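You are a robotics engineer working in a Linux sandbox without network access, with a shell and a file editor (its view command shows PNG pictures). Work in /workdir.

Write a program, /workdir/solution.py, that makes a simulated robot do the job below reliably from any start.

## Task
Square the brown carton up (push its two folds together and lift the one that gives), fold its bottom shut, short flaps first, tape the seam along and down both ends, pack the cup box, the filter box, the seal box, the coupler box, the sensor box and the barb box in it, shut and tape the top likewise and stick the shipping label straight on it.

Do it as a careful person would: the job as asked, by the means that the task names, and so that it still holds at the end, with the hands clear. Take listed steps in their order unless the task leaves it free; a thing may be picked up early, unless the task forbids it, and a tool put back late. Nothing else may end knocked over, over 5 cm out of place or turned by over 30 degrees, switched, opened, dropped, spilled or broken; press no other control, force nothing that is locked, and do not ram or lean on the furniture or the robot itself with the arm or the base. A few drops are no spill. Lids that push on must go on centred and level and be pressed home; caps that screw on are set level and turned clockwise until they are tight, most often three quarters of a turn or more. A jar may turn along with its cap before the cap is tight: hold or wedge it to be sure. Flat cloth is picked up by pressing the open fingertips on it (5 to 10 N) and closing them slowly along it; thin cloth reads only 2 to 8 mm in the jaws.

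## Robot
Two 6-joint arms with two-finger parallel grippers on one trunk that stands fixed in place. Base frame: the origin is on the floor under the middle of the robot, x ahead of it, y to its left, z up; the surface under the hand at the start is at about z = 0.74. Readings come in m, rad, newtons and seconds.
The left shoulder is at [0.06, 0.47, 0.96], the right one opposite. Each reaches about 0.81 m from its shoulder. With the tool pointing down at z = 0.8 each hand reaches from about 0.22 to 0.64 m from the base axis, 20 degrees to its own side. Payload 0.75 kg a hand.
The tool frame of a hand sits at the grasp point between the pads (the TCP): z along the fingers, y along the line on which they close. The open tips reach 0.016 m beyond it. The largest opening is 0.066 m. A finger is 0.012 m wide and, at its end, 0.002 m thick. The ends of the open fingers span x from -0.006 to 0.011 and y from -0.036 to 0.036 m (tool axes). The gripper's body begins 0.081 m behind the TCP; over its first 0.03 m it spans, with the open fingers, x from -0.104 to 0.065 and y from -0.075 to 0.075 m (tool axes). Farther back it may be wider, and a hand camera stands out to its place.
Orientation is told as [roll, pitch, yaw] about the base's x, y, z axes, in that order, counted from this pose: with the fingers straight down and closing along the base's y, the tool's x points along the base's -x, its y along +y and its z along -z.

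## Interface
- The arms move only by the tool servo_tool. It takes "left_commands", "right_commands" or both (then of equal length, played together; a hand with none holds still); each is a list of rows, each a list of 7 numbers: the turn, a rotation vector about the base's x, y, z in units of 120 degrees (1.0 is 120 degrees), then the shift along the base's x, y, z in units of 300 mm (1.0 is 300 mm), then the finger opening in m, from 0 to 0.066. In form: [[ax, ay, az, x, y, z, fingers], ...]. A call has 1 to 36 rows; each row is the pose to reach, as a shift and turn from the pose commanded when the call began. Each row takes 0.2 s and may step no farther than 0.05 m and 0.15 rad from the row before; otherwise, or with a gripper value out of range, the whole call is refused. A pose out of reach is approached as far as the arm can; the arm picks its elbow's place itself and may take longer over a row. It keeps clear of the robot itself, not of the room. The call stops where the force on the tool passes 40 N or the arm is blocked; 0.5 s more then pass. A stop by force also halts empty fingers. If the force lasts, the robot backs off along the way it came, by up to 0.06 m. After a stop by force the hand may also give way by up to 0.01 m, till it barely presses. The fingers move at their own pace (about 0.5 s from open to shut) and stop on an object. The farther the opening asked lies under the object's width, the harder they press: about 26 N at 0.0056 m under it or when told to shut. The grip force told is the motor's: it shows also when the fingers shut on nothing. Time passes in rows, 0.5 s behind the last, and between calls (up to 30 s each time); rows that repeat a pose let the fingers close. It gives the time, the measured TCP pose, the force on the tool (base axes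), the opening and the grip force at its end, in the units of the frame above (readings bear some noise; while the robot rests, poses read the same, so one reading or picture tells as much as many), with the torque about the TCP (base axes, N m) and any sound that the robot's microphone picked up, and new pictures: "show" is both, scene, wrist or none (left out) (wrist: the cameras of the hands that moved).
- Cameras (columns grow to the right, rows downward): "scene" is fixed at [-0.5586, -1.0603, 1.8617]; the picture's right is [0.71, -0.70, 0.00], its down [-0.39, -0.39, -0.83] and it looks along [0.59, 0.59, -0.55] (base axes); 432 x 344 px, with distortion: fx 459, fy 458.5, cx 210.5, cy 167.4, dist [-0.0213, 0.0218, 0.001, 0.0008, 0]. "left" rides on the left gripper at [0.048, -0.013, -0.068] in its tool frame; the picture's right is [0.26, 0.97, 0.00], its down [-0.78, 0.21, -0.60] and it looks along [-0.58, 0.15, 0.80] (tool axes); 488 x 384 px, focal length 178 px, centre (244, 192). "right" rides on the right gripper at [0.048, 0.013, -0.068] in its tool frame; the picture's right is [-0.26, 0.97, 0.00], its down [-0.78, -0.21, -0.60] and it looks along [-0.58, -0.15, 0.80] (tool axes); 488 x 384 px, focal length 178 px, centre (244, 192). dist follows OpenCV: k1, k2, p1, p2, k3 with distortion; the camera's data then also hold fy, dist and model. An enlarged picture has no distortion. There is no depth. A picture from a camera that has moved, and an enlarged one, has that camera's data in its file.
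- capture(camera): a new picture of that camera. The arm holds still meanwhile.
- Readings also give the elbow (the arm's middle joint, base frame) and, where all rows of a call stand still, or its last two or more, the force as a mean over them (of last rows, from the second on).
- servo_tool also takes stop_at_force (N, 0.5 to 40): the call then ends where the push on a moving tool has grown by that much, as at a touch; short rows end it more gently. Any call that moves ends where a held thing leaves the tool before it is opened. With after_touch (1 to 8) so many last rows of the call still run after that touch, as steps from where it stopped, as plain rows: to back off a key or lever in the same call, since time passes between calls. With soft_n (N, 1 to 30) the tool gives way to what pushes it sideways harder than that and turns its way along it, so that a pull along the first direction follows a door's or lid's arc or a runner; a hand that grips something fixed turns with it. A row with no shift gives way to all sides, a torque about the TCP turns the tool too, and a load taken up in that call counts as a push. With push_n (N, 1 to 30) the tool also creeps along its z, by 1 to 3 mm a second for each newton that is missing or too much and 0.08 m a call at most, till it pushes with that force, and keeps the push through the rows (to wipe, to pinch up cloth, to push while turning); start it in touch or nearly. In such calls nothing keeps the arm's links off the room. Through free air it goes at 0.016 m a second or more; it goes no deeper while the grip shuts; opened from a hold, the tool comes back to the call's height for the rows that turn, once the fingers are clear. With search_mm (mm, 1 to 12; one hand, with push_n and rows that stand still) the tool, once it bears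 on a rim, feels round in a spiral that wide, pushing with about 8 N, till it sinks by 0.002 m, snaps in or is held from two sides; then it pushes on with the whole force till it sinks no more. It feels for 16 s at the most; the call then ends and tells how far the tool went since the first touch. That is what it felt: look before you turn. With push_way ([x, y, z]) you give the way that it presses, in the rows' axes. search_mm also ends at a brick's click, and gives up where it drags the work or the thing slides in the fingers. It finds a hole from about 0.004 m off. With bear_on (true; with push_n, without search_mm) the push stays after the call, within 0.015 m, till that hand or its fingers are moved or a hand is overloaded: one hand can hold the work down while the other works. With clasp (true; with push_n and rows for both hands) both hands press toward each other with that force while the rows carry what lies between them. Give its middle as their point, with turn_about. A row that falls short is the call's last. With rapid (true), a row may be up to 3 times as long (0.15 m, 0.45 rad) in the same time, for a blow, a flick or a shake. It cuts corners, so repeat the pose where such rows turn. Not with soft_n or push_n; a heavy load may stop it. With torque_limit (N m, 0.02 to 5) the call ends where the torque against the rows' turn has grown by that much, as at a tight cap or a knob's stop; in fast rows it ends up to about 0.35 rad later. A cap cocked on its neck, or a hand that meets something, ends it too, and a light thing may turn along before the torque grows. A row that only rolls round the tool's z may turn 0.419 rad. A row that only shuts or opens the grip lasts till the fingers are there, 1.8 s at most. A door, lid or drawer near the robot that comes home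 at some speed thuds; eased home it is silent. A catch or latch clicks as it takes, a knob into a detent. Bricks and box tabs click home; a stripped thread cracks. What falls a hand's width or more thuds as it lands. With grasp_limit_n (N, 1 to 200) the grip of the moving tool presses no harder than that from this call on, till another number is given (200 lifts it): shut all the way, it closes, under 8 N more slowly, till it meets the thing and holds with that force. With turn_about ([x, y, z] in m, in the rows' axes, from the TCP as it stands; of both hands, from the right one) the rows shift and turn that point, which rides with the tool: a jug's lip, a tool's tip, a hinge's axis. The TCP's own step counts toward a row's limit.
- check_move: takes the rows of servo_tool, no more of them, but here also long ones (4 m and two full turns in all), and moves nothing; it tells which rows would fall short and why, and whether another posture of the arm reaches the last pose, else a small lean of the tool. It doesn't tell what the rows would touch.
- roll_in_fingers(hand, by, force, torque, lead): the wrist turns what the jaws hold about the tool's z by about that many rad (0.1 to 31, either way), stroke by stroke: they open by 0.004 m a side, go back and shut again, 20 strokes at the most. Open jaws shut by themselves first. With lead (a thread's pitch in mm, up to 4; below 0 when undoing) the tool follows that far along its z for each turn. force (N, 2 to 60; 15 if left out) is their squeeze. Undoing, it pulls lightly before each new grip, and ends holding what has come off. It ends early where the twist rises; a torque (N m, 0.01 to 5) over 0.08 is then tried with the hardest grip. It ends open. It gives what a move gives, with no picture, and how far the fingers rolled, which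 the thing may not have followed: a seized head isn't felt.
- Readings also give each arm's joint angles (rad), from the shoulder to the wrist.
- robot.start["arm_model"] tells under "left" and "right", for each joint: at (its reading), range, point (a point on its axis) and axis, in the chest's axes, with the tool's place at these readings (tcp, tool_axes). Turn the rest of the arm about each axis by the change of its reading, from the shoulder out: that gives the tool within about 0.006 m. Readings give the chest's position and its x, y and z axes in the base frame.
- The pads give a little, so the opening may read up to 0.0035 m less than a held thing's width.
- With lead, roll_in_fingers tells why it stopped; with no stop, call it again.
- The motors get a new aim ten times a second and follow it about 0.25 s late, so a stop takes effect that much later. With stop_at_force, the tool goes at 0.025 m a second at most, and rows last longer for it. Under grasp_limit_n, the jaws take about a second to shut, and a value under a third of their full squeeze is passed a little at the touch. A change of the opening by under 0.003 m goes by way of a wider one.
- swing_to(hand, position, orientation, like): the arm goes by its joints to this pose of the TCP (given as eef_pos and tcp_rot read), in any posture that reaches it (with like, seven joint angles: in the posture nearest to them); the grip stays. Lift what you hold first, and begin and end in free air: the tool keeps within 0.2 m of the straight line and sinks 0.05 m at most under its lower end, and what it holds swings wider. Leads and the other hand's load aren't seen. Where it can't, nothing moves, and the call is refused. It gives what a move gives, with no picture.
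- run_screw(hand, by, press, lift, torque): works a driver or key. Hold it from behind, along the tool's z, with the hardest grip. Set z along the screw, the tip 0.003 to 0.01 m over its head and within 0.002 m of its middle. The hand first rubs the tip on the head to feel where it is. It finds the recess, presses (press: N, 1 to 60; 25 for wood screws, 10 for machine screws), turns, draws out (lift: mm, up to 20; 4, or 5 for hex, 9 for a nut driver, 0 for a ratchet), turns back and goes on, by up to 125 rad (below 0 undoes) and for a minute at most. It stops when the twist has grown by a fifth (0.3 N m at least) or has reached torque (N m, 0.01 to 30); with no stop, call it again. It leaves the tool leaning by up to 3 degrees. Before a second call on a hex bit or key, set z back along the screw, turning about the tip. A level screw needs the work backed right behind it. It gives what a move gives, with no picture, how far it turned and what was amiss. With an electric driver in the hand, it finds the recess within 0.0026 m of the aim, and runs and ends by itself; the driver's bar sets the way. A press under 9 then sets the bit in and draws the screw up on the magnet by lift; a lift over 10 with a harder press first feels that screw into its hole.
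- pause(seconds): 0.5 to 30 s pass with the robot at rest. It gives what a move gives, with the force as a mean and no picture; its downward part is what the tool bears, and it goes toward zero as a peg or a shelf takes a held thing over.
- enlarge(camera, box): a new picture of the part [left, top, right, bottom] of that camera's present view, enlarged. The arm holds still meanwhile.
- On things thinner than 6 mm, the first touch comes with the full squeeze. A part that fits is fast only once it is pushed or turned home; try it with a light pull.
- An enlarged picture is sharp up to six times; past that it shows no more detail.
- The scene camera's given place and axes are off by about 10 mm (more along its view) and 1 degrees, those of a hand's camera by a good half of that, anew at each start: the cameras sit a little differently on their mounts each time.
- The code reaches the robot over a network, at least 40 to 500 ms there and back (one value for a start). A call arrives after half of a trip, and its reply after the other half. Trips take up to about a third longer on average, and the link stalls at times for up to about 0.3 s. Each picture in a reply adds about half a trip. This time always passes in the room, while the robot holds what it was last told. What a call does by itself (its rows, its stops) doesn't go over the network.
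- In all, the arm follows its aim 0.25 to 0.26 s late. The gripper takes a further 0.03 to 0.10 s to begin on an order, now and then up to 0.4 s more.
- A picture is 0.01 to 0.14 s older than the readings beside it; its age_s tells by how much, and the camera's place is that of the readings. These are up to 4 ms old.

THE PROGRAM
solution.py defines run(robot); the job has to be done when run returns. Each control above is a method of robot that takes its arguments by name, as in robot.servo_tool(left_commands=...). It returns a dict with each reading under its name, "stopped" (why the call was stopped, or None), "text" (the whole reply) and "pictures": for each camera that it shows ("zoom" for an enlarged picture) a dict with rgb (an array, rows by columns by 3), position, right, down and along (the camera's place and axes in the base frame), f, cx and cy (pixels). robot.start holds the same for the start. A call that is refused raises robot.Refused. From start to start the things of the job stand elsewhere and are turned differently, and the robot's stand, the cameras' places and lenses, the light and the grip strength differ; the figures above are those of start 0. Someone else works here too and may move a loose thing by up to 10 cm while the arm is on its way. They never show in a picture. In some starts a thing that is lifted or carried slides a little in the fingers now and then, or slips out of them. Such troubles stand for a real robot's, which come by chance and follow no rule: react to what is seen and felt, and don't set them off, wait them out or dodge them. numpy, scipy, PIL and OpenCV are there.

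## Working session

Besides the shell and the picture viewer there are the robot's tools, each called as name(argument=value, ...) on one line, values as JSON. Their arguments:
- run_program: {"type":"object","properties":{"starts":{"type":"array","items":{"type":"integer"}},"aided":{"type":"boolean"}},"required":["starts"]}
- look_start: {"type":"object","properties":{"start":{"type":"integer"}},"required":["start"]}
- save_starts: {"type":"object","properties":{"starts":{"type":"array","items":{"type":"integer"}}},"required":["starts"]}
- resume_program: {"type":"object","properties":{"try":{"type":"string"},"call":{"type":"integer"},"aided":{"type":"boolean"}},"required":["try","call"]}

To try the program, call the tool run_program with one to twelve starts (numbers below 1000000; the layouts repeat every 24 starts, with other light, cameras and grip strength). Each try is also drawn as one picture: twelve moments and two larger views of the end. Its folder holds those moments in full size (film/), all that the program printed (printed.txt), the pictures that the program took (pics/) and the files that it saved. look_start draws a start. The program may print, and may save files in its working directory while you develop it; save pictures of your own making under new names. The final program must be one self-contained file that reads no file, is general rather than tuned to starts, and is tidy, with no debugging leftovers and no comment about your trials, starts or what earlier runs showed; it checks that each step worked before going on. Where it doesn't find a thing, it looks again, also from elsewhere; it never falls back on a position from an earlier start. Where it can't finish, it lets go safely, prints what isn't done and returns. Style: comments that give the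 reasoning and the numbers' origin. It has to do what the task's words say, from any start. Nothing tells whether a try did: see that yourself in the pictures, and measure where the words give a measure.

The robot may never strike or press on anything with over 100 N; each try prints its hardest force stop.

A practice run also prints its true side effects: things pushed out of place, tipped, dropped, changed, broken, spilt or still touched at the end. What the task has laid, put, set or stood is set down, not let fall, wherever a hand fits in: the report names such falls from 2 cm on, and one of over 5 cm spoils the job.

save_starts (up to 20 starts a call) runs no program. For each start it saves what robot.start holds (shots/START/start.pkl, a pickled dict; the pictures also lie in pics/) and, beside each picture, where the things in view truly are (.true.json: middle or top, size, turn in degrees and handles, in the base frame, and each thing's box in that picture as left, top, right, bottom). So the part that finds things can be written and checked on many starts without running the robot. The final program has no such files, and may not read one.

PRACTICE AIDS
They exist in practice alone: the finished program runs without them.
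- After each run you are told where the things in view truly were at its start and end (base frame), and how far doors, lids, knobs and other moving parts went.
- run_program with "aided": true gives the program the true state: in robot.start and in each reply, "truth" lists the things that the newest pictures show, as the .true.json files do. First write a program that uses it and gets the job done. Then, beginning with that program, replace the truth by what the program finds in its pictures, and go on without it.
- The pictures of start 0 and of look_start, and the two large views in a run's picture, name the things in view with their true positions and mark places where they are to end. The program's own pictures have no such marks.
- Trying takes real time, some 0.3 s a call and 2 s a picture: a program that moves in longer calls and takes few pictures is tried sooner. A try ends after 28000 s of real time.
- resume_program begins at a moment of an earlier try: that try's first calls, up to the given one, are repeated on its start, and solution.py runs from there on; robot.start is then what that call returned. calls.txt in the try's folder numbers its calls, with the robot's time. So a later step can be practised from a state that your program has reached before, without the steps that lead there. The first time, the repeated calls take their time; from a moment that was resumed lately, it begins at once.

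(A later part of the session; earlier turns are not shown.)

```bash
cd /workdir; head -c 29000 src/50_job.py
```

```text
# ---------------------------------------------------------------- the job

# Where the fingertips go to look at a thing: back toward the robot, out to the arm's own side,
# and up, as shares of the distance. The later ones serve when the thing is not found.
VANTAGES = np.array([[-.25, .7, .75], [-.15, .35, 1.05], [.1, .9, .85]])
ABOVE = np.array([[-.3, 0, 1], [-.5, .3, 1.7], [-.1, -.2, 1.6]])
PARKED = Posture(np.array([.1, -.45, 1.9, 0, 1.5, .1]), WIDE)
CREASE = 2.7  # N at the fingertips that fold a flap


def one_finger(point, R, gap, side, push=ZERO):
    """The pose that puts the fingertip which lies toward side on the point."""
    return Pose(point - R[:, 1] * np.sign(R[:, 1] @ side) * (gap / 2 + 0.001), R, gap, push)


class Job(Rig):
    """The steps of the job. Each begins by looking, so that it can be run again after a mishap."""

    def __init__(self, robot):
        super().__init__(robot)
        self.edge = self.gun = self.gun_home = self.label = self.carton = None
        self.shear, self.flaps = 2.0, np.zeros(2)
        self.boxes = {}
        self.ceiling = FEEDER  # top of the highest thing that the hands have to pass over

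    def both(self, pose_of, values):
        return {arm: [pose_of(arm.side, value) for value in values] for arm in self.arms}

    def reach(self, paths):
        self.approach(paths, self.ceiling + 0.025)

    def park(self, arms):
        self.travel({arm: PARKED for arm in arms}, self.ceiling + 0.025)

    # ------------------------------------------------------------ looking

    def view(self, arms, target, vantage):
        goals = {}
        for arm in arms:
            away = vantage * [1, arm.side, 1]
            R = axes(-away, -EX) @ spin(1, 0.1)  # keeps the thing off the picture's upper edge
            goals[arm] = Posture(arm.solve(Pose(target + away, R, WIDE)), WIDE)
            goals[arm] = goals[arm]._replace(q=arm.raised(goals[arm].q, self.ceiling + 0.025))
        self.travel(goals, self.ceiling + 0.025)
        return self.look(arms)

    def seek(self, name, arms, target, vantages, colour, shape, guess, pitch, span, enough=0.6):
        """Finds a thing near where it was last, or else farther off and from more places."""
        views = []
        for vantage in vantages:
            views = views[-2:] + self.view(arms, target, vantage)
            for reach in (0, np.array(span)):
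                values, quality = find(views, colour, shape, guess, pitch, reach)
                if quality > enough:
                    return values
        raise Mishap('the %s is not to be seen as it should be' % name)

    def see_sleeve(self):
        middle = self.carton.at(-HALF_WIDTH * cos(self.shear), 0, HALF_WIDTH * sin(self.shear))
        *spot, self.shear = self.seek(
            'carton', self.arms, middle, 0.33 * VANTAGES, 'card', sleeve, [*self.carton.spot, self.shear],
            [.03, .03, 10, 25], [.12, .15, 20, 75], 0.75)
        self.carton = Stand(*spot, TABLE)

    def see_carton(self, shut=False):
        rim = self.carton.rim
        if shut:
            shape, flaps = lambda *spot: Stand(*spot, rim).faces(90, 90), []
        else:
            shape, flaps = lambda *v: Stand(*v[:3], rim).faces(*v[3:]), self.flaps
        count = 3 + len(flaps)
        values = self.seek('carton', self.arms, self.carton.at(0, 0, -0.03), 0.32 * VANTAGES, 'card', shape,
                           [*self.carton.spot, *flaps], [.025, .025, 10, 15, 15][:count],
                           [.125, .125, 40, 0, 0][:count], 0.75)
        self.carton, self.flaps = Stand(*values[:3], rim), values[3:]

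    def see_gun(self):
        self.gun = self.seek('tape gun', [self.right], np.r_[self.gun[:2], GUN_LEVEL], 0.24 * ABOVE, 'red',
                             lying_gun, self.gun, [.02, .02, 12], [.14, .14, 48])

    def see_label(self):
        self.label = self.seek('label', [self.right], np.r_[self.label[:2], FEEDER], 0.15 * ABOVE, 'white',
                               flat_label, self.label, [.02, .02, 15], [.12, .12, 30], 0.45)

    def see_box(self, name):
        self.boxes[name] = self.seek(
            name + ' box', [self.left], np.r_[self.boxes[name][:2], BOARD], 0.19 * ABOVE, BOXES[name],
            small_box, self.boxes[name], [.015, .015, 30], [.12, .12, 60], 0.4)

    def survey(self):
        """Calibrates the arms and finds everything on the table."""
        for arm in self.arms:
            self.anchor(arm)
        views = []
        for q in CALIBRATION:
            self.travel({arm: Posture(q + arm.offset, WIDE) for arm in self.arms}, 0.9)
            views += self.look(self.arms)
        doubt = calibrate(self.arms, views)
        for arm in self.arms:
            arm.adopt(Posture(CALIBRATION[-1] + arm.offset, WIDE))
            arm.grey = grey_of([view for view in views if view.arm is arm])
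        if doubt > 0.003:
            raise Mishap('the cameras saw too little to calibrate the arms')
        self.chart(views[:2] + views[-2:])

    def chart(self, views):
        """Searches the whole of the table that the arms reach, in views from high above."""
        left, right = views[::2], views[1::2]
        self.edge = table_edge(views[:2])
        spot, _ = find(views, 'card', lambda *v: sleeve(*v, 2), [.45, .1, 90], [.05, .05, 15], [.15, .25, 30])
        self.carton = Stand(*spot, TABLE)
        self.gun, _ = find(right, 'red', lying_gun, [.45, -.3, 0], [.025, .025, 20], [.175, .225, 20])
        self.label, _ = find(right, 'white', flat_label, [.48, -.47, 0], [.025, .025, 20], [.175, .2, 20])
        for name, colour in BOXES.items():
            spot, _ = find(left, colour, small_box, [.5, .4, 0], [.02, .02, 45], [.26, .28, 0])
            self.boxes[name], _ = find(left, colour, small_box, spot, [.01, .01, 30], [0, 0, 90])

    # ------------------------------------------------------------ choosing places

    def inside_edge(self, margin):
        return self.edge[0] + 0.03 * self.edge[1] + margin

    def room(self, points):
        """How far these points keep from the gun and from the board under the boxes, in plan."""
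        gun = np.array([GUN_ROLL, ZERO, GUN_GRIP, [-.235, .034, 0], [-.29, .034, 0]]) - GUN_GRIP
        discs = [(c, r) for c, r in zip(placed([gun], *self.gun)[0], [.057, .02, 0, 0, 0])]
        discs += [(spot, 0.06) for spot in self.boxes.values()]
        return min(norm(np.array(points)[:, :2] - c[:2], axis=1).min() - r for c, r in discs)

    def squaring_spot(self):
        """A place for the flat carton with room for a hand at each fold, and near the robot."""
        def merit(spot):
            flat, far = Stand(*spot, TABLE), -END - 2 * HALF_WIDTH
            points = [flat.at(s, n) for s in (END, far) for n in np.linspace(-.13, .13, 7)]
            points += [flat.at(s, n) for s in (END + .025, far - .055) for n in (-.03, .03)]
            return (min(self.room(points), 0.02) - 0.1 * abs(spot[0] - 0.4) - 0.05 * abs(spot[1] - 0.12)
                    - 0.0005 * abs(spot[2] - 90))

        nearest = max(0.36, self.inside_edge(0.09))
        return np.array(max(itertools.product(nearest + np.arange(0, .07, .02), np.arange(-.04, .25, .01),
                                              (82, 90, 98)), key=merit))

    def taping_spot(self):
        """The seam has to lie square to the right arm for the gun to reach down both ends."""
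        x = max(0.39, self.inside_edge(0.11))
        shoulder = self.right.shoulder
        y = max(shoulder[1] + np.sqrt(0.575 ** 2 - (x - shoulder[0]) ** 2), self.gun[1] + 0.245)
        return np.array([x, y, 90 + heading([x, y] - shoulder[:2])])

    def packing_spot(self):
        """As near to the left arm as leaves its hand room between the spread flaps and the boxes."""
        x = max(0.37, self.inside_edge(0.065))
        y = min(spot[1] - 0.155 - np.sqrt(max(0, 0.11 ** 2 - max(0, spot[0] - x - HALF_WIDTH) ** 2))
                for spot in self.boxes.values())
        shoulder = self.left.shoulder
        return np.array([x, np.clip(y, shoulder[1] - np.sqrt(0.6 ** 2 - (x - shoulder[0]) ** 2), 0.1), 90])

    # ------------------------------------------------------------ squaring up

    def slide_flat(self, spot):
        """Slides the flat carton along the table under two fingertips."""
        def pressing(side, t, height=0.0, force=6):
            flat = self.carton.toward(spot, t)
            point = flat.at(0.06, 0, 0.008) if side > 0 else flat.at(-0.09, 0, 0.012)
            return Pose(point + height * UP, flat.leaning(25 * side, -15, -flat.n), 0, -force * UP)

        self.reach(self.both(lambda side, t: pressing(side, t, 0.05, 0), (0, 1)))
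        self.move(self.both(lambda side, v: pressing(side, 0, *v), ((0, 0), (0, 6))), 0.012)
        self.move(self.both(pressing, np.linspace(0, 1, 5)), 0.008, rest=2)
        self.move(self.both(lambda side, v: pressing(side, 1, *v), ((0, 0), (0.06, 0))), 0.015)

    def square_up(self):
        self.see_sleeve()
        spot = self.squaring_spot()
        for _ in range(2):
            if self.shear < 10 and (abs(self.carton.spot - spot) > [.015, .01, 4]).any():
                self.slide_flat(spot)
                self.carton = Stand(*spot, TABLE)
                self.see_sleeve()
        if self.shear < 72:
            self.open_sleeve(np.clip(self.carton.spot[1] - spot[1] + 0.12, 0, 0.12))
            self.see_sleeve()
        if not 72 <= self.shear < 108:
            raise Mishap('the carton is not square')

    def open_sleeve(self, slide):
        """Pushes the two folds together and lifts the right one along its arc.

        The left fingers stand on the table as a stop, and later slide the carton toward the right
        arm. The card springs back by half, so the fold is taken well past square.
        """
        flat, first = self.carton, max(2.0, self.shear if self.shear > 10 else 0)

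        def folds(angle):
            left = flat.at(0.11 - slide * ramp(angle, [max(40, first), 90], [0, 1]), 0)
            return left, left + flat.way(-0.22 - 0.16 * cos(angle), 0, 0.16 * sin(angle))

        def hand(side, angle, share=1.0):
            left, right = folds(angle)
            push = share * side * ramp(angle, [15, 30, 40, 90], [10, 8, 3, 2]) * unit(right - left)
            if side > 0:
                R = flat.leaning(ramp(angle, [30, 100], [20, 52]), 0, -flat.n)
                return Pose(left + flat.way(0.003, 0, ramp(angle, [30, 40, 90], [.001, .005, .008])), R, 0.002,
                            push - share * ramp(angle, [30, 40], [5, 0]) * UP)
            R = flat.leaning(-ramp(angle, [10, 80], [15, 45]), 0, -flat.s)
            below = flat.way(-ramp(angle, [112, 150], [0, .008]), 0,
                             -ramp(angle, [2, 10, 90, 112, 150], [.002, 0, .008, .008, 0]))
            return Pose(right + 0.006 * R[:, 0] + below, R, 0.04, push)

        def beside(side, out, up, force=0.0):
            return shifted(hand(side, first), flat.way(side * out, 0, up), push=-force * UP)

        angles = [first] + [a for a in (6, 10, 15, 20, 30, 35, 40, 50, 60, 70, 80, 90, 100, 112) if a > first]
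        arcs = self.both(hand, angles)
        self.reach({arm: [beside(arm.side, 0.012, 0.07)] + arcs[arm] for arm in self.arms})
        self.move(self.both(lambda side, up: beside(side, 0.012, up), (0.004,)), 0.012)
        if first == 2:
            self.feel_table(self.both(lambda side, force: beside(side, 0.012, 0, force), (4,)))
            self.move(self.both(lambda side, up: beside(side, 0.012, up), (0.006, 0.001)), 0.004)
        self.move(self.both(lambda side, force: beside(side, 0, 0, force * (side > 0)), (0, 5)), 0.005, rest=2)
        self.move(self.both(hand, angles[:1]), rest=4)
        self.ceiling = TABLE + 2 * (HALF_WIDTH + SKIN)
        self.move(arcs, 0.008)
        self.move({self.left: [shifted(self.left.pose, flat.way(*by), push=ZERO)
                               for by in ((.04, 0, .03), (.25, 0, .15))]}, 0.02)
        self.move({self.right: [hand(-1, angle) for angle in (120, 130, 140, 150, 155)]}, 0.008, rest=3)
        back = [shifted(hand(-1, angle, 0), flat.way(-0.01, 0, ramp(angle, [100, 150], [.028, 0])))
                for angle in range(150, 85, -10)]
        self.move({self.right: back + [shifted(back[-1], flat.way(-0.04, 0, 0.03))]}, 0.012)
        self.carton, self.shear = Stand(*flat.at(-slide, 0)[:2], flat.spot[2], TABLE), 84.0

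    def feel_table(self, paths):
        """Presses the fingertips on the table: the cameras leave an arm's height a few mm off."""
        self.move(paths, 0.004, rest=2)
        for arm in paths:
            p, R = arm.now()[:2]
            lowest = p[2] - 0.006 * abs(R[2, 0]) - arm.gap / 2 * abs(R[2, 1])
            arm.shoulder[2] += np.clip(TABLE - lowest, -0.006, 0.006)
            arm.adopt(arm.posture)

    # ------------------------------------------------------------ carrying the carton

    def carry(self, hold, shares, force):
        """Clasps the end walls, lifts the carton a little, and takes it through hold(side, share)."""
        def clasp(side, share, lift=0.0, out=0.0, squeeze=force):
            pose, s = hold(side, share)
            return shifted(pose, lift * UP + side * out * s, push=-side * squeeze * s)

        way = self.both(lambda side, share: clasp(side, share, 0.012), shares)
        self.reach({arm: [clasp(arm.side, 0, 0.07, 0.03, 0)] + way[arm] for arm in self.arms})
        self.move(self.both(lambda side, out: clasp(side, 0, 0, out, 0), (0.018,)), 0.02)
        self.move(self.both(lambda side, squeeze: clasp(side, 0, 0, 0, squeeze), (0, force)), 0.005, rest=2)
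        if norm(self.left.now().p - self.right.now().p) < 2 * END - 0.012:
            raise Mishap('the carton is not between the hands')
        self.move(way, 0.009)
        self.move(self.both(lambda side, v: clasp(side, 1, 0, *v), ((0, force), (0.003, 0))), 0.004, rest=2)
        self.move(self.both(lambda side, v: clasp(side, 1, *v, 0), ((0.005, 0.025), (0.07, 0.04))), 0.012)

    def stand_up(self):
        """Rolls the lying carton away from the robot onto its top flaps."""
        self.see_sleeve()
        lying, slant = self.carton, cos(self.shear) / sin(self.shear)
        start = Stand(*lying.at(-HALF_WIDTH * slant, 0)[:2], lying.spot[2], TABLE)
        spot = np.array([max(0.39, self.inside_edge(0.11)), max(0.0, self.gun[1] + 0.31), 90])

        def hold(side, share):
            now, roll = start.toward(spot, share), 90 * share
            M = turned(now.s, roll)
            middle = now.at(0, 0, 0.083 * cos(roll) + 0.128 * sin(roll))
            R = M @ now.leaning(side * (70 + 19.9 * share), 0, -UP)
            return Pose(middle + M @ now.way(side * END - 0.035 * slant, -0.005, 0.035), R, 0.055), now.s

        self.carry(hold, np.linspace(0, 1, 7), 5)
        self.carton, self.ceiling = Stand(*spot, UPSIDE_DOWN), UPSIDE_DOWN + FLAP

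    def pinch(self, stand, end, angle, gap):
        """The fingers astride a short flap, from above and leaning a little toward the robot."""
        along = stand.way(-end * sin(angle), 0, cos(angle))
        return Pose(stand.on_short(end, angle, 0.05), axes(sin(15) * stand.n - cos(15) * along, -stand.n), gap)

    def pinch_short_flaps(self, paths):
        self.reach({arm: [backed(path[0], 0.06, gap=0.05)] + path for arm, path in paths.items()})
        self.move({arm: path[0]._replace(gap=0.05) for arm, path in paths.items()}, 0.02)
        self.move({arm: path[0] for arm, path in paths.items()}, rest=3)

    def release_flaps(self):
        self.grip(self.arms, 0.04)
        self.move({arm: backed(arm.pose, 0.06) for arm in self.arms}, 0.02)

    def bring_to_gun(self):
        """Lifts the open carton by its short flaps to the taping place, and leaves them upright."""
        self.see_carton()
        start, spot, short = self.carton, self.taping_spot(), self.flaps[0]
        if (abs(start.spot - spot) < [.02, .02, 6]).all():
            return

        def hold(side, v):
            share, angle, lift = v
            return shifted(self.pinch(start.toward(spot, share), side, angle, 0), lift * UP)

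        way = [(0, angle, 0) for angle in np.linspace(short, 0, 4)]
        way += [(share, 0, 0.012) for share in np.linspace(0, 1, 9)]
        way += [(1, 0, 0), (1, -0.5 * short, 0), (1, 0, 0)]
        self.pinch_short_flaps(self.both(hold, way))
        self.ceiling = start.rim + FLAP
        self.move(self.both(hold, way), 0.008)
        self.release_flaps()
        self.carton, self.flaps[0] = Stand(*spot, start.rim), 0

    def turn_back(self):
        """Brings the taped carton's ends round to face the arms, the only way that both can roll it."""
        self.see_carton(shut=True)
        start, spot = self.carton, self.packing_spot()
        spot[:2] = max(spot[0], self.inside_edge(0.1)), max(spot[1], self.gun[1] + 0.3)

        def hold(side, share):
            now = start.toward(spot, share)
            R = now.leaning(20 * side, -25 * (side < 0), side * now.s)
            return Pose(now.at(side * (END + 0.005), 0, -0.028), R, 0.03), now.s

        self.carry(hold, np.linspace(0, 1, 9), 4)
        self.carton = Stand(*spot, UPSIDE_DOWN)

    def turn_over(self):
        self.see_carton(shut=True)
        start, spot = Stand(*self.carton.spot, TABLE), self.packing_spot()
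        before = 0.11  # height of the grip, which lies near the centre of gravity
        after = UPSIDE_DOWN + SKIN - TABLE - before

        def hold(side, share):
            now, roll = start.toward(spot, share), 180 * share
            height = 0.083 * sin(roll) + max(before * cos(roll), -after * cos(roll))
            tilt = ramp(share, [0, 1], [20, -30])  # keeps the wrists above the things on the table
            R = turned(now.s, roll) @ axes(now.way(-side * cos(tilt), 0, -sin(tilt)), UP)
            return Pose(now.at(side * END, 0, height + 0.04 * sin(roll)), R, 0.06), now.s

        self.carry(hold, np.linspace(0, 1, 13), 6)
        self.carton, self.flaps, self.ceiling = Stand(*spot, UPRIGHT), np.zeros(2), UPRIGHT + FLAP

    # ------------------------------------------------------------ folding and taping

    def fold_short_flaps(self):
        """Pushes both short flaps down against each other; the right fingers then hold both."""
        c = self.carton

        def pushing(side, angle, off=0.0, force=CREASE):
            push = -force * c.way(side * cos(angle), 0, sin(angle))
            if side > 0:
                return Pose(c.on_short(1, angle, 0.055, off + 0.006, 0.02), c.leaning(42, 0, -UP), 0.05, push)
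            R = c.leaning(ramp(angle, [0, 80], [0, -25]), ramp(angle, [20, 80], [-30, -21]), -c.n)
            return one_finger(c.on_short(-1, angle, 0.06, off + 0.003, 0.02), R, 0.06, -c.s, push)

        first = min(self.flaps[0], 0)
        arcs = self.both(pushing, (15, 30, 45, 60, 75, 88))
        self.reach({arm: [shifted(pushing(arm.side, first, 0.015, 0), 0.05 * UP)] + arcs[arm] for arm in self.arms})
        self.move(self.both(lambda side, off: pushing(side, first, off, 0), (0.015, 0)), 0.012)
        self.move(arcs, 0.006)
        R = self.right.pose.R
        self.move({self.right: [one_finger(c.at(0.045, 0.02, 0.018), R, 0.06, c.s, -CREASE * UP),
                                one_finger(c.at(0.05, 0.02), R, 0.06, c.s, -CREASE * UP)]}, 0.006)
        self.move({self.left: [shifted(self.left.pose, c.way(*by), push=ZERO) for by in ((.02, 0, .03), (.12, 0, .06))],
                   self.right: self.right.pose._replace(push=-4 * UP)}, 0.02)

    def fold_long_flaps(self):
        """Folds the long flaps over the short ones and leaves the left fingers pressing on both.

        A crease is stiffer than the carton is heavy, so a lone push would only shove the carton.
        The left hand bends the far flap in a pinch, till it keeps the short ones down, and holds
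        against the right hand's push on the near flap.
        """
        c, left, right, first = self.carton, self.left, self.right, self.flaps[1]

        def pinching(angle, gap=0.0, push=ZERO):
            along = c.way(0, -sin(angle), cos(angle))
            R = axes(-cos(25) * c.s - sin(25) * along, -along)
            return Pose(c.on_long(1, angle, 0.048, 0, 0.08), R, gap, push)

        def near(angle, off=0.0, force=1.35 * CREASE):
            return Pose(c.on_long(-1, angle, 0.06, 0.006 + off, 0.02),
                        c.leaning(0, ramp(angle, [-45, 0], [-70, -40]), -UP), 0.02,
                        force * c.way(0, cos(angle), -sin(angle)))

        def far(angle, off=0.0):
            return Pose(c.on_long(1, angle, 0.05, 0.006 + off, 0.08),
                        c.leaning(40, ramp(angle, [30, 90], [25, 8]), c.s), 0.01, -ramp(angle, [30, 90], [0, 5]) * UP)

        self.move({left: [backed(pinching(first, 0.04), 0.07), pinching(first, 0.04)]}, 0.018)
        self.grip([left], 0)
        self.move({left: [pinching(angle) for angle in np.linspace(first, 40, 8)]}, 0.006)
        self.move({right: [backed(right.pose, 0.04)]
                   + [shifted(right.pose, c.way(0, n, 0.13), push=ZERO) for n in (-.07, -.2)]}, 0.015)
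        self.move({left: [pinching(50), pinching(60)],
                   right: [shifted(near(first, 0.04, 0), 0.06 * UP), near(first, 0.03, 0), near(first, 0, 0)]}, 0.012)
        arc = [near(angle) for angle in np.linspace(first + 15, 90, 8)]
        self.move({right: arc, left: [pinching(60, 0, -pose.push * [1, 1, 0]) for pose in arc]}, 0.006)
        self.move({left: [pinching(angle) for angle in (50, 40, 30)]}, 0.008)
        self.grip([left], 0.04)
        self.move({left: [backed(left.pose, 0.07), shifted(far(30, 0.03), c.way(0.06, 0, 0.03)),
                          far(30, 0.03), far(30)]}, 0.015)
        self.move({left: [far(angle) for angle in range(40, 91, 10)]}, 0.006)
        # The far finger stays put while the other one crosses the seam and comes down beyond it.
        spot, R = c.at(0.08, 0.034, SKIN), left.pose.R
        self.move({left: [one_finger(spot, R, gap, c.n, -5 * UP) for gap in np.linspace(0.01, WIDE, 12)]})
        self.move({left: one_finger(spot, c.leaning(40, 0, c.s), WIDE, c.n, -12 * UP)}, 0.005)
        self.move({right: [shifted(right.pose, c.way(*by), push=ZERO)
                           for by in ((0, -.03, .05), (-.1, -.05, .12))]}, 0.015)
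        self.ceiling = c.rim + 0.01
        if abs(c.local(left.now().p)[2] - SKIN) > 0.012:
            raise Mishap('the flaps are not down')

    def take_gun(self):
        right = self.right
        self.see_gun()
        if self.gun_home is None:
            self.gun_home = self.gun
        grasp = Pose(np.r_[self.gun[:2], GUN_LEVEL + GUN_GRIP[2]], yawed(self.gun[2]) @ GUN_IN_HAND, 0.05)
        self.reach({right: [backed(grasp, 0.08), grasp]})
        self.move({right: grasp}, 0.015, rest=1)
        self.grip([right], 0)
        if not 0.012 < right.gap < 0.03:
            raise Mishap('the tape gun is not in the hand')
        self.hold_gun(0, 0, 2)
        self.move({right: shifted(right.pose, 0.12 * UP)}, 0.015)

    def hold_gun(self, forward, deeper, droop):
        """Tells the right arm where the gun sits in its fingers."""
        right = self.right
        self.gun_axes = GUN_IN_HAND @ spin(1, np.radians(droop))
        right.point = self.gun_axes @ -GUN_GRIP + [forward, 0, deeper]
        right.load = GUN_WEIGHT, right.point + self.gun_axes @ GUN_MIDDLE
        right.hull = np.vstack([HULL, right.point + GUN_HULL @ self.gun_axes.T])

    def put_gun_back(self):
        right = self.right
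        G = yawed(self.gun_home[2])
        R = G @ self.gun_axes.T
        roller = np.r_[self.gun_home[:2], GUN_LEVEL] - G @ (GUN_GRIP * [1, 1, 0])
        down = Pose(roller - R @ right.point, R, 0)
        self.reach({right: [shifted(down, 0.1 * UP), down]})
        self.move({right: down}, 0.012, rest=1)
        right.point, right.load, right.hull = ZERO, (0.0, ZERO), HULL
        self.move({right: down}, rest=1)
        self.grip([right], 0.05)
        self.move({right: backed(right.pose, 0.08)}, 0.02)

    def run_tape(self):
        """Rolls the tape up the right end, along the seam and down the left end, and cuts it.

        The tape takes under about 4 N. On the ends the gun leans away from the wall, which shortens
        the lever that pries it from the fingers.
        """
        c, left, right = self.carton, self.left, self.right
        wall, top, leg, force = END + ROLLER, SKIN + ROLLER, -0.052, 6.0

        def roller(s, z, lean, push=ZERO):
            x, y = -c.way(sin(lean), 0, cos(lean)), c.way(-cos(lean), 0, sin(lean))
            R = np.column_stack([x, y, np.cross(x, y)]) @ self.gun_axes.T
            return Pose(c.at(s, 0, z) - R @ right.point, R, 0, push)

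        def felt():
            p, R = right.now()[:2]
            return c.local(p + R @ right.point)

        self.reach({right: [roller(-wall - 0.03, 0.04, -30), roller(-wall, leg, -30), roller(0, top, -20),
                            roller(wall, top, 55), roller(wall, leg, 55)]})
        self.move({right: roller(-wall - 0.015, leg, -30)}, 0.015)
        self.heard = ''
        self.move({right: [roller(-wall, leg, -30), roller(-wall, leg, -30, force * c.s)]}, 0.005, rest=3)
        start = felt()[0]
        self.move({right: roller(start, -0.002, -30, force * c.s)}, 0.004)
        self.move({right: [roller(start, -0.002, -30), roller(start, 0.022, -30), roller(-0.107, 0.022, -25),
                           roller(-0.107, top, -25), roller(-0.107, top, -25, -force * UP)]}, 0.004, rest=3)
        top = felt()[2]
        self.move({right: roller(0, top, -20, -force * UP)}, 0.005)
        if 'rip' not in self.heard:
            raise Mishap('no tape came off the roll')
        # Half the seam holds the flaps now; the left hand makes way and steadies the carton.
        aside = Pose(c.at(0.02, 0.066, SKIN), c.leaning(25, 35, c.s), 0)
        self.move({left: [shifted(left.pose, ZERO, push=ZERO), shifted(left.pose, 0.04 * UP, push=ZERO),
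                          shifted(aside, c.way(0.06, 0.02, 0.04)), shifted(aside, 0.02 * UP), aside,
                          aside._replace(push=-12 * UP)]}, 0.01, rest=2)
        self.move({right: [roller(0.06, top, 15, -force * UP), roller(0.107, top, 50, -force * UP)]}, 0.005)
        self.move({right: [roller(0.107, top, 50)]
                   + [roller(END + 0.014 * sin(a), top - 0.014 + 0.014 * cos(a), 55) for a in range(0, 91, 15)]
                   + [roller(wall, -0.01, 55), roller(wall, -0.01, 55, -force * c.s)]}, 0.005, rest=3)
        wall = felt()[0]
        self.move({right: roller(wall, leg, 55, -force * c.s)}, 0.004)
        # Tipping the gun up brings its blade, 0.0266 m from the roller's axis, against the tape.
        self.heard = ''
        self.move({right: [roller(wall + max(0, 0.0266 * cos(lean + 23) - ROLLER), leg, lean,
                                  -ramp(lean, [30, 50], [3, force]) * c.s) for lean in range(50, 29, -5)]}, 0.004)
        self.move({right: [roller(wall + 0.005, leg, 30), roller(wall + 0.025, leg, 30),
                           roller(wall + 0.03, 0.05, 24)]}, 0.006)
        self.move({right: roller(-0.1, 0.07, -20)}, 0.02)
        self.move({left: [backed(left.pose, 0), backed(left.pose, 0.06)]}, 0.012)

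    def shut_and_tape(self):
        self.see_carton()
        self.fold_short_flaps()
        self.fold_long_flaps()
        c = self.carton
        self.carton = Stand(*self.seek(
            'carton', [self.right], c.at(-0.02, 0), 0.27 * VANTAGES, 'card',
            lambda *spot: Stand(*spot, c.rim).faces(90, 90), c.spot, [.01, .01, 4], [.04, .04, 12], 0.7), c.rim)
        self.take_gun()
        self.run_tape()
        self.put_gun_back()

    # ------------------------------------------------------------ packing

    def spread_flaps(self):
        """Bends all four flaps outward: the hand is as wide as the opening."""
        self.see_carton()
        c = self.carton
        arcs = self.both(lambda side, angle: self.pinch(c, side, angle, 0.008),
                         [*np.linspace(self.flaps[0], -75, 6), -60, -45, -38])
        self.pinch_short_flaps(arcs)
        self.move(arcs, 0.007)
        self.release_flaps()

        def pushing(side, angle, off=0.0, force=4.0):
            return Pose(c.on_long(side, angle, 0.058, -0.005 - off, 0.005 * side),
                        c.leaning(35 * side, 0, side * c.s), 0.002, force * c.way(0, side * cos(angle), sin(angle)))

        arcs = self.both(pushing, (-15, -30, -45, -60, -75, -85))
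        self.reach({arm: [shifted(pushing(arm.side, 0, 0.02, 0), 0.06 * UP)] + arcs[arm] for arm in self.arms})
        self.move(self.both(lambda side, off: pushing(side, 0, off, 0), (0.02, 0)), 0.015)
        self.move(arcs, 0.006, rest=2)
        self.move(self.both(lambda side, angle: pushing(side, angle, 0.01, 0), (-60, -45, -20)), 0.01)
        self.move({arm: shifted(arm.pose, 0.07 * UP) for arm in self.arms})
        self.flaps = np.array([-3
```

```bash
cd /workdir; tail -c +29001 src/50_job.py; cat dev/dev.py; cat dev/collect.py; cat tools/build.sh tools/l.sh tools/load.py
```

```text
3.0, -42.0])
        self.see_carton()
        if self.flaps.max() > -18:
            raise Mishap('the flaps do not stay spread')
        self.ceiling = UPRIGHT + FLAP * cos(self.flaps.max())
        self.park([self.right])

    def pack(self, name):
        left, c = self.left, self.carton
        row, file = divmod(list(BOXES).index(name), 2)
        s, n = -0.052 + 0.062 * row, 0.029 - 0.058 * file
        self.see_box(name)
        x, y, yaw = self.boxes[name]
        point, long_way = np.array([x, y, BOARD + 0.019]), yawed(yaw)[:, 0]
        # Near the carton the hand leans away from the flaps and turns its narrower side to them.
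        away = (point - c.at(0.155, np.clip(c.local(point)[1], -HALF_WIDTH, HALF_WIDTH))) * [1, 1, 0]
        z = -UP - ramp(norm(away), [.07, .12], [.27, 0]) * unit(away)
        facing = -away if norm(away) < 0.14 else c.s - EX
        grasp = Pose(point, axes(z, long_way * np.sign(long_way @ facing)), 0.062)
        self.reach({left: [backed(grasp, 0.1), grasp]})
        self.move({left: grasp}, 0.02, rest=1)
        self.grip([left], 0.033)
        if not 0.036 < left.gap < 0.046:
            raise Mishap('the %s box is not in the hand' % name)
        self.move({left: backed(left.pose, 0.12)}, 0.02)
        left.hull = np.vstack([HULL, [[.028, 0, .025], [-.028, 0, .025]]])
        place = Pose(c.at(s, n, TABLE + 0.03 - UPRIGHT), c.leaning(-170 * s, -250 * n, c.s), 0.033)
        self.reach({left: [backed(place, 0.18), place]})
        self.move({left: place}, 0.018, rest=1)
        self.grip([left], 0.048)
        left.hull = HULL
        self.move({left: backed(left.pose, 0.17)})

    # ------------------------------------------------------------ the label

    def stick_label(self):
        pass

    def steps(self):
        return [('look over the table', self.survey), ('square the carton up', self.square_up),
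                ('stand it bottom up', self.stand_up), ('bring it to the gun', self.bring_to_gun),
                ('shut and tape the bottom', self.shut_and_tape), ('bring it between the arms', self.turn_back),
                ('turn it over', self.turn_over), ('spread the top flaps', self.spread_flaps),
                *[('pack the %s box' % name, lambda name=name: self.pack(name)) for name in BOXES],
                ('bring it to the gun again', self.bring_to_gun), ('shut and tape the top', self.shut_and_tape),
                ('stick the label on', self.stick_label)]


# ================= development layer
import sys,os,pickle,shutil,time,json
np.set_printoptions(precision=3,suppress=True,linewidth=200)
class Spy:
    """wraps the robot: counts calls, keeps the truth"""
    def __init__(s,robot,n=0):
        s.r=robot; s.n=n; s.T={}; s.start=robot.start; s.Refused=robot.Refused; s.take(robot.start)
        s.real=sys.stdout; sys.stdout=open('out.txt','w',buffering=1); shutil.copy('/workdir/solution.py','sol.py')
    def take(s,r):
        for t in r.get('truth',[]): s.T[t['name'].replace('brown carton ','')]=t
        if 't' in r: s.last=r
        ex=[l for l in r['text'].split('\n') if l and not l.startswith(('left','right','chest','t:','taken')) and 'times;' not in l]
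        if ex: print('  [%d]'%s.n,ex)
        return r
    def __getattr__(s,k):
        def f(**kw):
            s.n+=1; return s.take(getattr(s.r,k)(**kw))
        return f
def run(robot):
    robot=Spy(robot); rig=Rig(robot); log=[]
    for a in rig.arms: rig.anchor(a)
    S=[[0.8, 0.2, 1.1, -0.0, 1.8, 0.8], [-0.3, 0.3, 2.0, 1.5, 1.2, 0.4], [0.7, 0.4, 1.4, 2.7, -0.4, -1.4], [0.6, 0.4, 1.7, 2.8, 0.3, 0.2], [0.7, 0.6, 0.9, 2.5, -1.4, 1.0], [1.0, -0.1, 2.1, 1.7, -0.4, 1.2], [0.6, 0.4, 1.8, -0.4, -0.3, 2.5], [-0.3, 0.2, 2.0, -1.8, -1.1, 1.7], [0.4, 0.4, 1.5, -2.0, -0.9, 1.4], [0.7, 0.0, 2.0, -0.5, 0.2, 1.5], [1.1, -0.1, 2.2, -1.7, 1.0, 0.3], [0.9, 0.2, 2.1, -1.7, 0.9, -0.8], [0.2, 0.3, 1.6, -2.0, -0.9, -2.4], [1.1, 0.0, 1.7, 2.5, -1.1, -2.7], [0.3, -0.1, 1.6, -0.1, 1.4, 0.3]]
    def snap(arms,tag):
        for a in arms:
            e=a.reading-a.posture.q
            if abs(e).max()>.012: print(tag,a.name,a.posture.q,e)
            r=robot.capture(camera=a.name); log.append(dict(h=a.name,q=a.reading,gap=a.gap,tag=tag,**r['pictures'][a.name]))
    for q in S:
        rig.travel({a:Posture(np.array(q),WIDE) for a in rig.arms},.9); snap(rig.arms,'cal')
    T=robot.T
    def above(a,c,h):
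        c=np.array(c); z=unit(unit((c-a.shoulder)*[1,1,0])*.35-UP); P=Pose(c-h*z,axes(z,-EX),WIDE); return Posture(a.solve(P),WIDE)
    L,R=rig.arms
    for (l,hl),(r,hr) in ((('brown carton',.25),('brown carton',.3)),(('parts board',.22),('red tape gun',.2)),(('seal box',.12),('shipping label',.13))):
        rig.travel({L:above(L,np.array(T[l]['centre'])+[0,.05*(l==r),0],hl),R:above(R,np.array(T[r]['centre'])-[0,.12*(l==r),0],hr)},.9); snap([L],l); snap([R],r)
    pickle.dump((log,T,robot.start),open('data.pkl','wb')); print('t',robot.last['t'])
#!/bin/bash
cd /workdir
if [ "$1" = final ]; then cat src/*.py > solution.py; else cat src/*.py dev/dev.py ${1:-dev/run.py} > solution.py; fi
python3 -c "import ast;ast.parse(open('solution.py').read())"
#!/bin/bash
/workdir/tools/last.sh ${1:-5} ${2:-310} "${3:-*zoom}" | sed 's/[bflr][bt]f=0 //g' | cut -c1-150
import glob,pickle,sys,time,os
exec(''.join(open(f).read() for f in sorted(glob.glob('/workdir/src/*.py'))))
np.set_printoptions(precision=2,suppress=True,linewidth=200)
def load(run,cal=True):
    log,T,start=pickle.load(open(run+'/data.pkl','rb')); arms={h:Arm(h) for h in ('left','right')}; V=[]
    if cal:
        for a,(o,m) in zip(arms.values(),pickle.load(open(run+'/cal%s.pkl'%os.environ.get('CAL',''),'rb'))): a.offset,a.mount=o,m
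    for d in log:
        a=arms[d['h']]; a.reading=d['q']; a.gap=d['gap']; v=View(a,d); v.tag=d['tag']; V.append(v)
    return list(arms.values()),V,T
RUNS=sorted(glob.glob('/workdir/runs/04[34]_*'))
def sheet(ims,cols,w=None,name='/tmp/m.png'):
    if w: ims=[cv2.resize(i,(w,int(w*i.shape[0]/i.shape[1])),interpolation=cv2.INTER_AREA) for i in ims]
    ims=ims+[0*ims[0]]*(-len(ims)%cols)
    cv2.imwrite(name,np.vstack([np.hstack(ims[i:i+cols]) for i in range(0,len(ims),cols)])[...,::-1])
```

```bash
cd /workdir; cat tools/last.sh tools/mont.py tools/tvis.py; cat shots/20/pics/*scene.true.json | head -c 4500; ls runs/044_start2 runs/044_start2/film; nproc; free -g
```

```text
#!/bin/bash
# last.sh [cols] [width] [glob]
d=$(ls -d /workdir/runs/* | tail -1); echo $d; cat $d/out.txt; rm -f /tmp/m.png; /workdir/tools/mont.py ${1:-4} ${2:-400} $d/pics/${3:-*zoom}.png
#!/usr/bin/env python3
"""mont.py cols width file... -> /tmp/m.png"""
import sys
from PIL import Image, ImageDraw
cols=int(sys.argv[1]); w=int(sys.argv[2]); fs=sys.argv[3:]
h=int(w*0.79)
M=Image.new('RGB',(w*cols,h*((len(fs)+cols-1)//cols)))
for i,f in enumerate(fs):
    im=Image.open(f).convert('RGB'); s=min(w/im.size[0],h/im.size[1])
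    im=im.resize((int(im.size[0]*s),int(im.size[1]*s)),Image.LANCZOS)
    ImageDraw.Draw(im).text((3,3),'/'.join(f.replace('/pics','').split('/')[-2:]),fill=(255,255,0))
    M.paste(im,((i%cols)*w,(i//cols)*h))
M.save('/tmp/m.png')
exec(open('/workdir/tools/load.py').read())
circ=lambda r:r*np.c_[cos(np.arange(0,360,20)),sin(np.arange(0,360,20))]
for run in RUNS[:int(sys.argv[1])]:
    arms,V,T=load(run)
    for a in arms: a.grey=grey_of([v for v in V if v.arm is a and v.tag=='cal'])
    t0=time.time(); e=table_edge(V[:2]); print(run[-7:],'edge',np.round(e,3),'%.1fs'%(time.time()-t0))
    t=T['brown carton']; c=np.array(t['centre'])+.08*yawed(t['yaw'])[:,0]; g=np.r_[c[:2],t['yaw'],.748,.386,.256]
    for a in arms:
        x,q=find([v for v in V if v.arm is a],'card',lambda x,y,w,z,l,b:placed(prism(oblong(l,b),0,z)[:1],x,y,w),g,[.01,.01,2,.005,.005,.005]); print('  flat',a.name[0],((x-g)*[1e3,1e3,1,1e3,1e3,1e3]).round(1),'%.2f'%q)
    t=T['red tape gun']; c=np.array(t['handles'][0]); g=np.r_[c[:2],t['yaw'],.12,.03,.784,.129,.0225,.038,.795]
    x,q=find([v for v in V if v.arm is arms[1]],'red',lambda x,y,w,l,b,z,hx,hy,r,hz:placed(prism(oblong(l,b),2*.769-z,z)+prism(circ(r)+[hx,hy],0,hz)[:1],x,y,w),g,[.01,.01,2]+[.003]*7); print('  gun',((x-g)*([1e3,1e3,1]+[1e3]*7)).round(1),'%.2f'%q)
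{"time_s": 0.0, "things": [{"name": "brown carton", "centre": [0.409, 0.059, 0.742], "size": [0.22, 0.096, 0.004], "yaw": -74.0, "tilt": 0, "foot_top_z": [0.74, 0.743]}, {"name": "cup box", "centre": [0.599, 0.407, 0.765], "size": [0.056, 0.04, 0.035], "yaw": 135.0, "tilt": 0, "foot_top_z": [0.748, 0.783], "box": [110, 164, 127, 181]}, {"name": "brown carton inside", "top": [0.369, 0.047, 0.823], "size": [0.208, 0.148], "yaw": -74.0}, {"name": "filter box", "centre": [0.535, 0.478, 0.765], "size": [0.056, 0.04, 0.035], "yaw": 128.0, "tilt": 0, "foot_top_z": [0.748, 0.783], "box": [107, 189, 119, 197]}, {"name": "seal box", "centre": [0.539, 0.354, 0.765], "size": [0.056, 0.04, 0.035], "yaw": 130.0, "tilt": 0, "foot_top_z": [0.748, 0.783], "box": [130, 170, 147, 188]}, {"name": "coupler box", "centre": [0.475, 0.425, 0.765], "size": [0.056, 0.04, 0.035], "yaw": 137.0, "tilt": 0, "foot_top_z": [0.748, 0.783], "box": [122, 198, 133, 210]}, {"name": "sensor box", "centre": [0.479, 0.3, 0.765], "size": [0.056, 0.04, 0.035], "yaw": 136.0, "tilt": 0, "foot_top_z": [0.748, 0.783], "box": [151, 176, 167, 193]}, {"name": "barb box", "centre": [0.416, 0.372, 0.765], "size": [0.056, 0.04, 0.035], "yaw": 129.0, "tilt": 0, "foot_top_z": [0.748, 0.783], "box": [143, 200, 159, 219]}, {"name": "shipping label", "centre": [0.409, -0.455, 0.815], "size": [0.076, 0.114, 0.0], "yaw": -89.0, "tilt": 0, "foot_top_z": [0.814, 0.816], "box": [324, 74, 357, 108]}, {"name": "brown carton front bottom flap", "centre": [0.324, 0.034, 0.742], "handles": [[0.283, 0.059, 0.742]], "moves": "turns", "axis": [-0.28, 0.96, 0.0], "pivot": [0.363, 0.046, 0.742], "now": 0.0, "shut_open": [90.0, 0.0], "box": [220, 165, 258, 210]}, {"name": "brown carton left bottom flap", "centre": [0.319, 0.064, 0.748], "handles":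 [[0.296, 0.031, 0.749]], "moves": "turns", "axis": [0.28, -0.96, 0.03], "pivot": [0.358, 0.076, 0.748], "now": 0.0, "shut_open": [90.0, 0.0], "box": [215, 165, 257, 210]}, {"name": "brown carton back bottom flap", "centre": [0.369, -0.119, 0.751], "handles": [[0.348, -0.163, 0.751]], "moves": "turns", "axis": [0.28, -0.96, 0.0], "pivot": [0.408, -0.108, 0.751], "now": 0.0, "shut_open": [90.0, 0.0], "box": [243, 124, 294, 174]}, {"name": "brown carton left wall", "centre": [0.401, 0.088, 0.748], "moves": "turns", "axis": [-0.96, -0.28, 0.0], "pivot": [0.423, 0.011, 0.749], "now": 2.0, "shut_open": [90.0, 0.0], "box": [196, 149, 241, 196]}, {"name": "brown carton back wall", "centre": [0.454, -0.094, 0.751], "moves": "turns", "axis": [-0.96, -0.28, 0.0], "pivot": [0.485, -0.2, 0.749], "now": 178.0, "shut_open": [90.0, 0.0], "box": [223, 107, 279, 165]}, {"name": "parts board", "centre": [0.513, 0.395, 0.744], "size": [0.2, 0.25, 0.008], "yaw": 132.0, "tilt": 0, "foot_top_z": [0.74, 0.748], "box": [106, 157, 173, 226]}, {"name": "brown carton left top flap", "centre": [0.482, 0.112, 0.748], "handles": [[0.513, 0.121, 0.748]], "moves": "turns", "axis": [-0.28, 0.96, -0.03], "pivot": [0.443, 0.1, 0.748], "now": 0.0, "shut_open": [90.0, 0.0], "box": [181, 137, 223, 180]}]}runs/044_start2:
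cal.pkl
cal_ba.pkl
cal_bal.pkl
calls.txt
data.pkl
film
film.png
m.pkl
m2.pkl
out.txt
pics
printed.txt
sol.py
solution.py

runs/044_start2/film:
00_0s.png
01_5s.png
02_16s.png
03_23s.png
04_32s.png
05_52s.png
06_59s.png
07_79s.png
08_87s.png
09_95s.png
10_106s.png
11_106s.png
2
               total        used        free      shared  buff/cache   available
Mem:               3           0           3           0           0           3
Swap:              0           0           0
```

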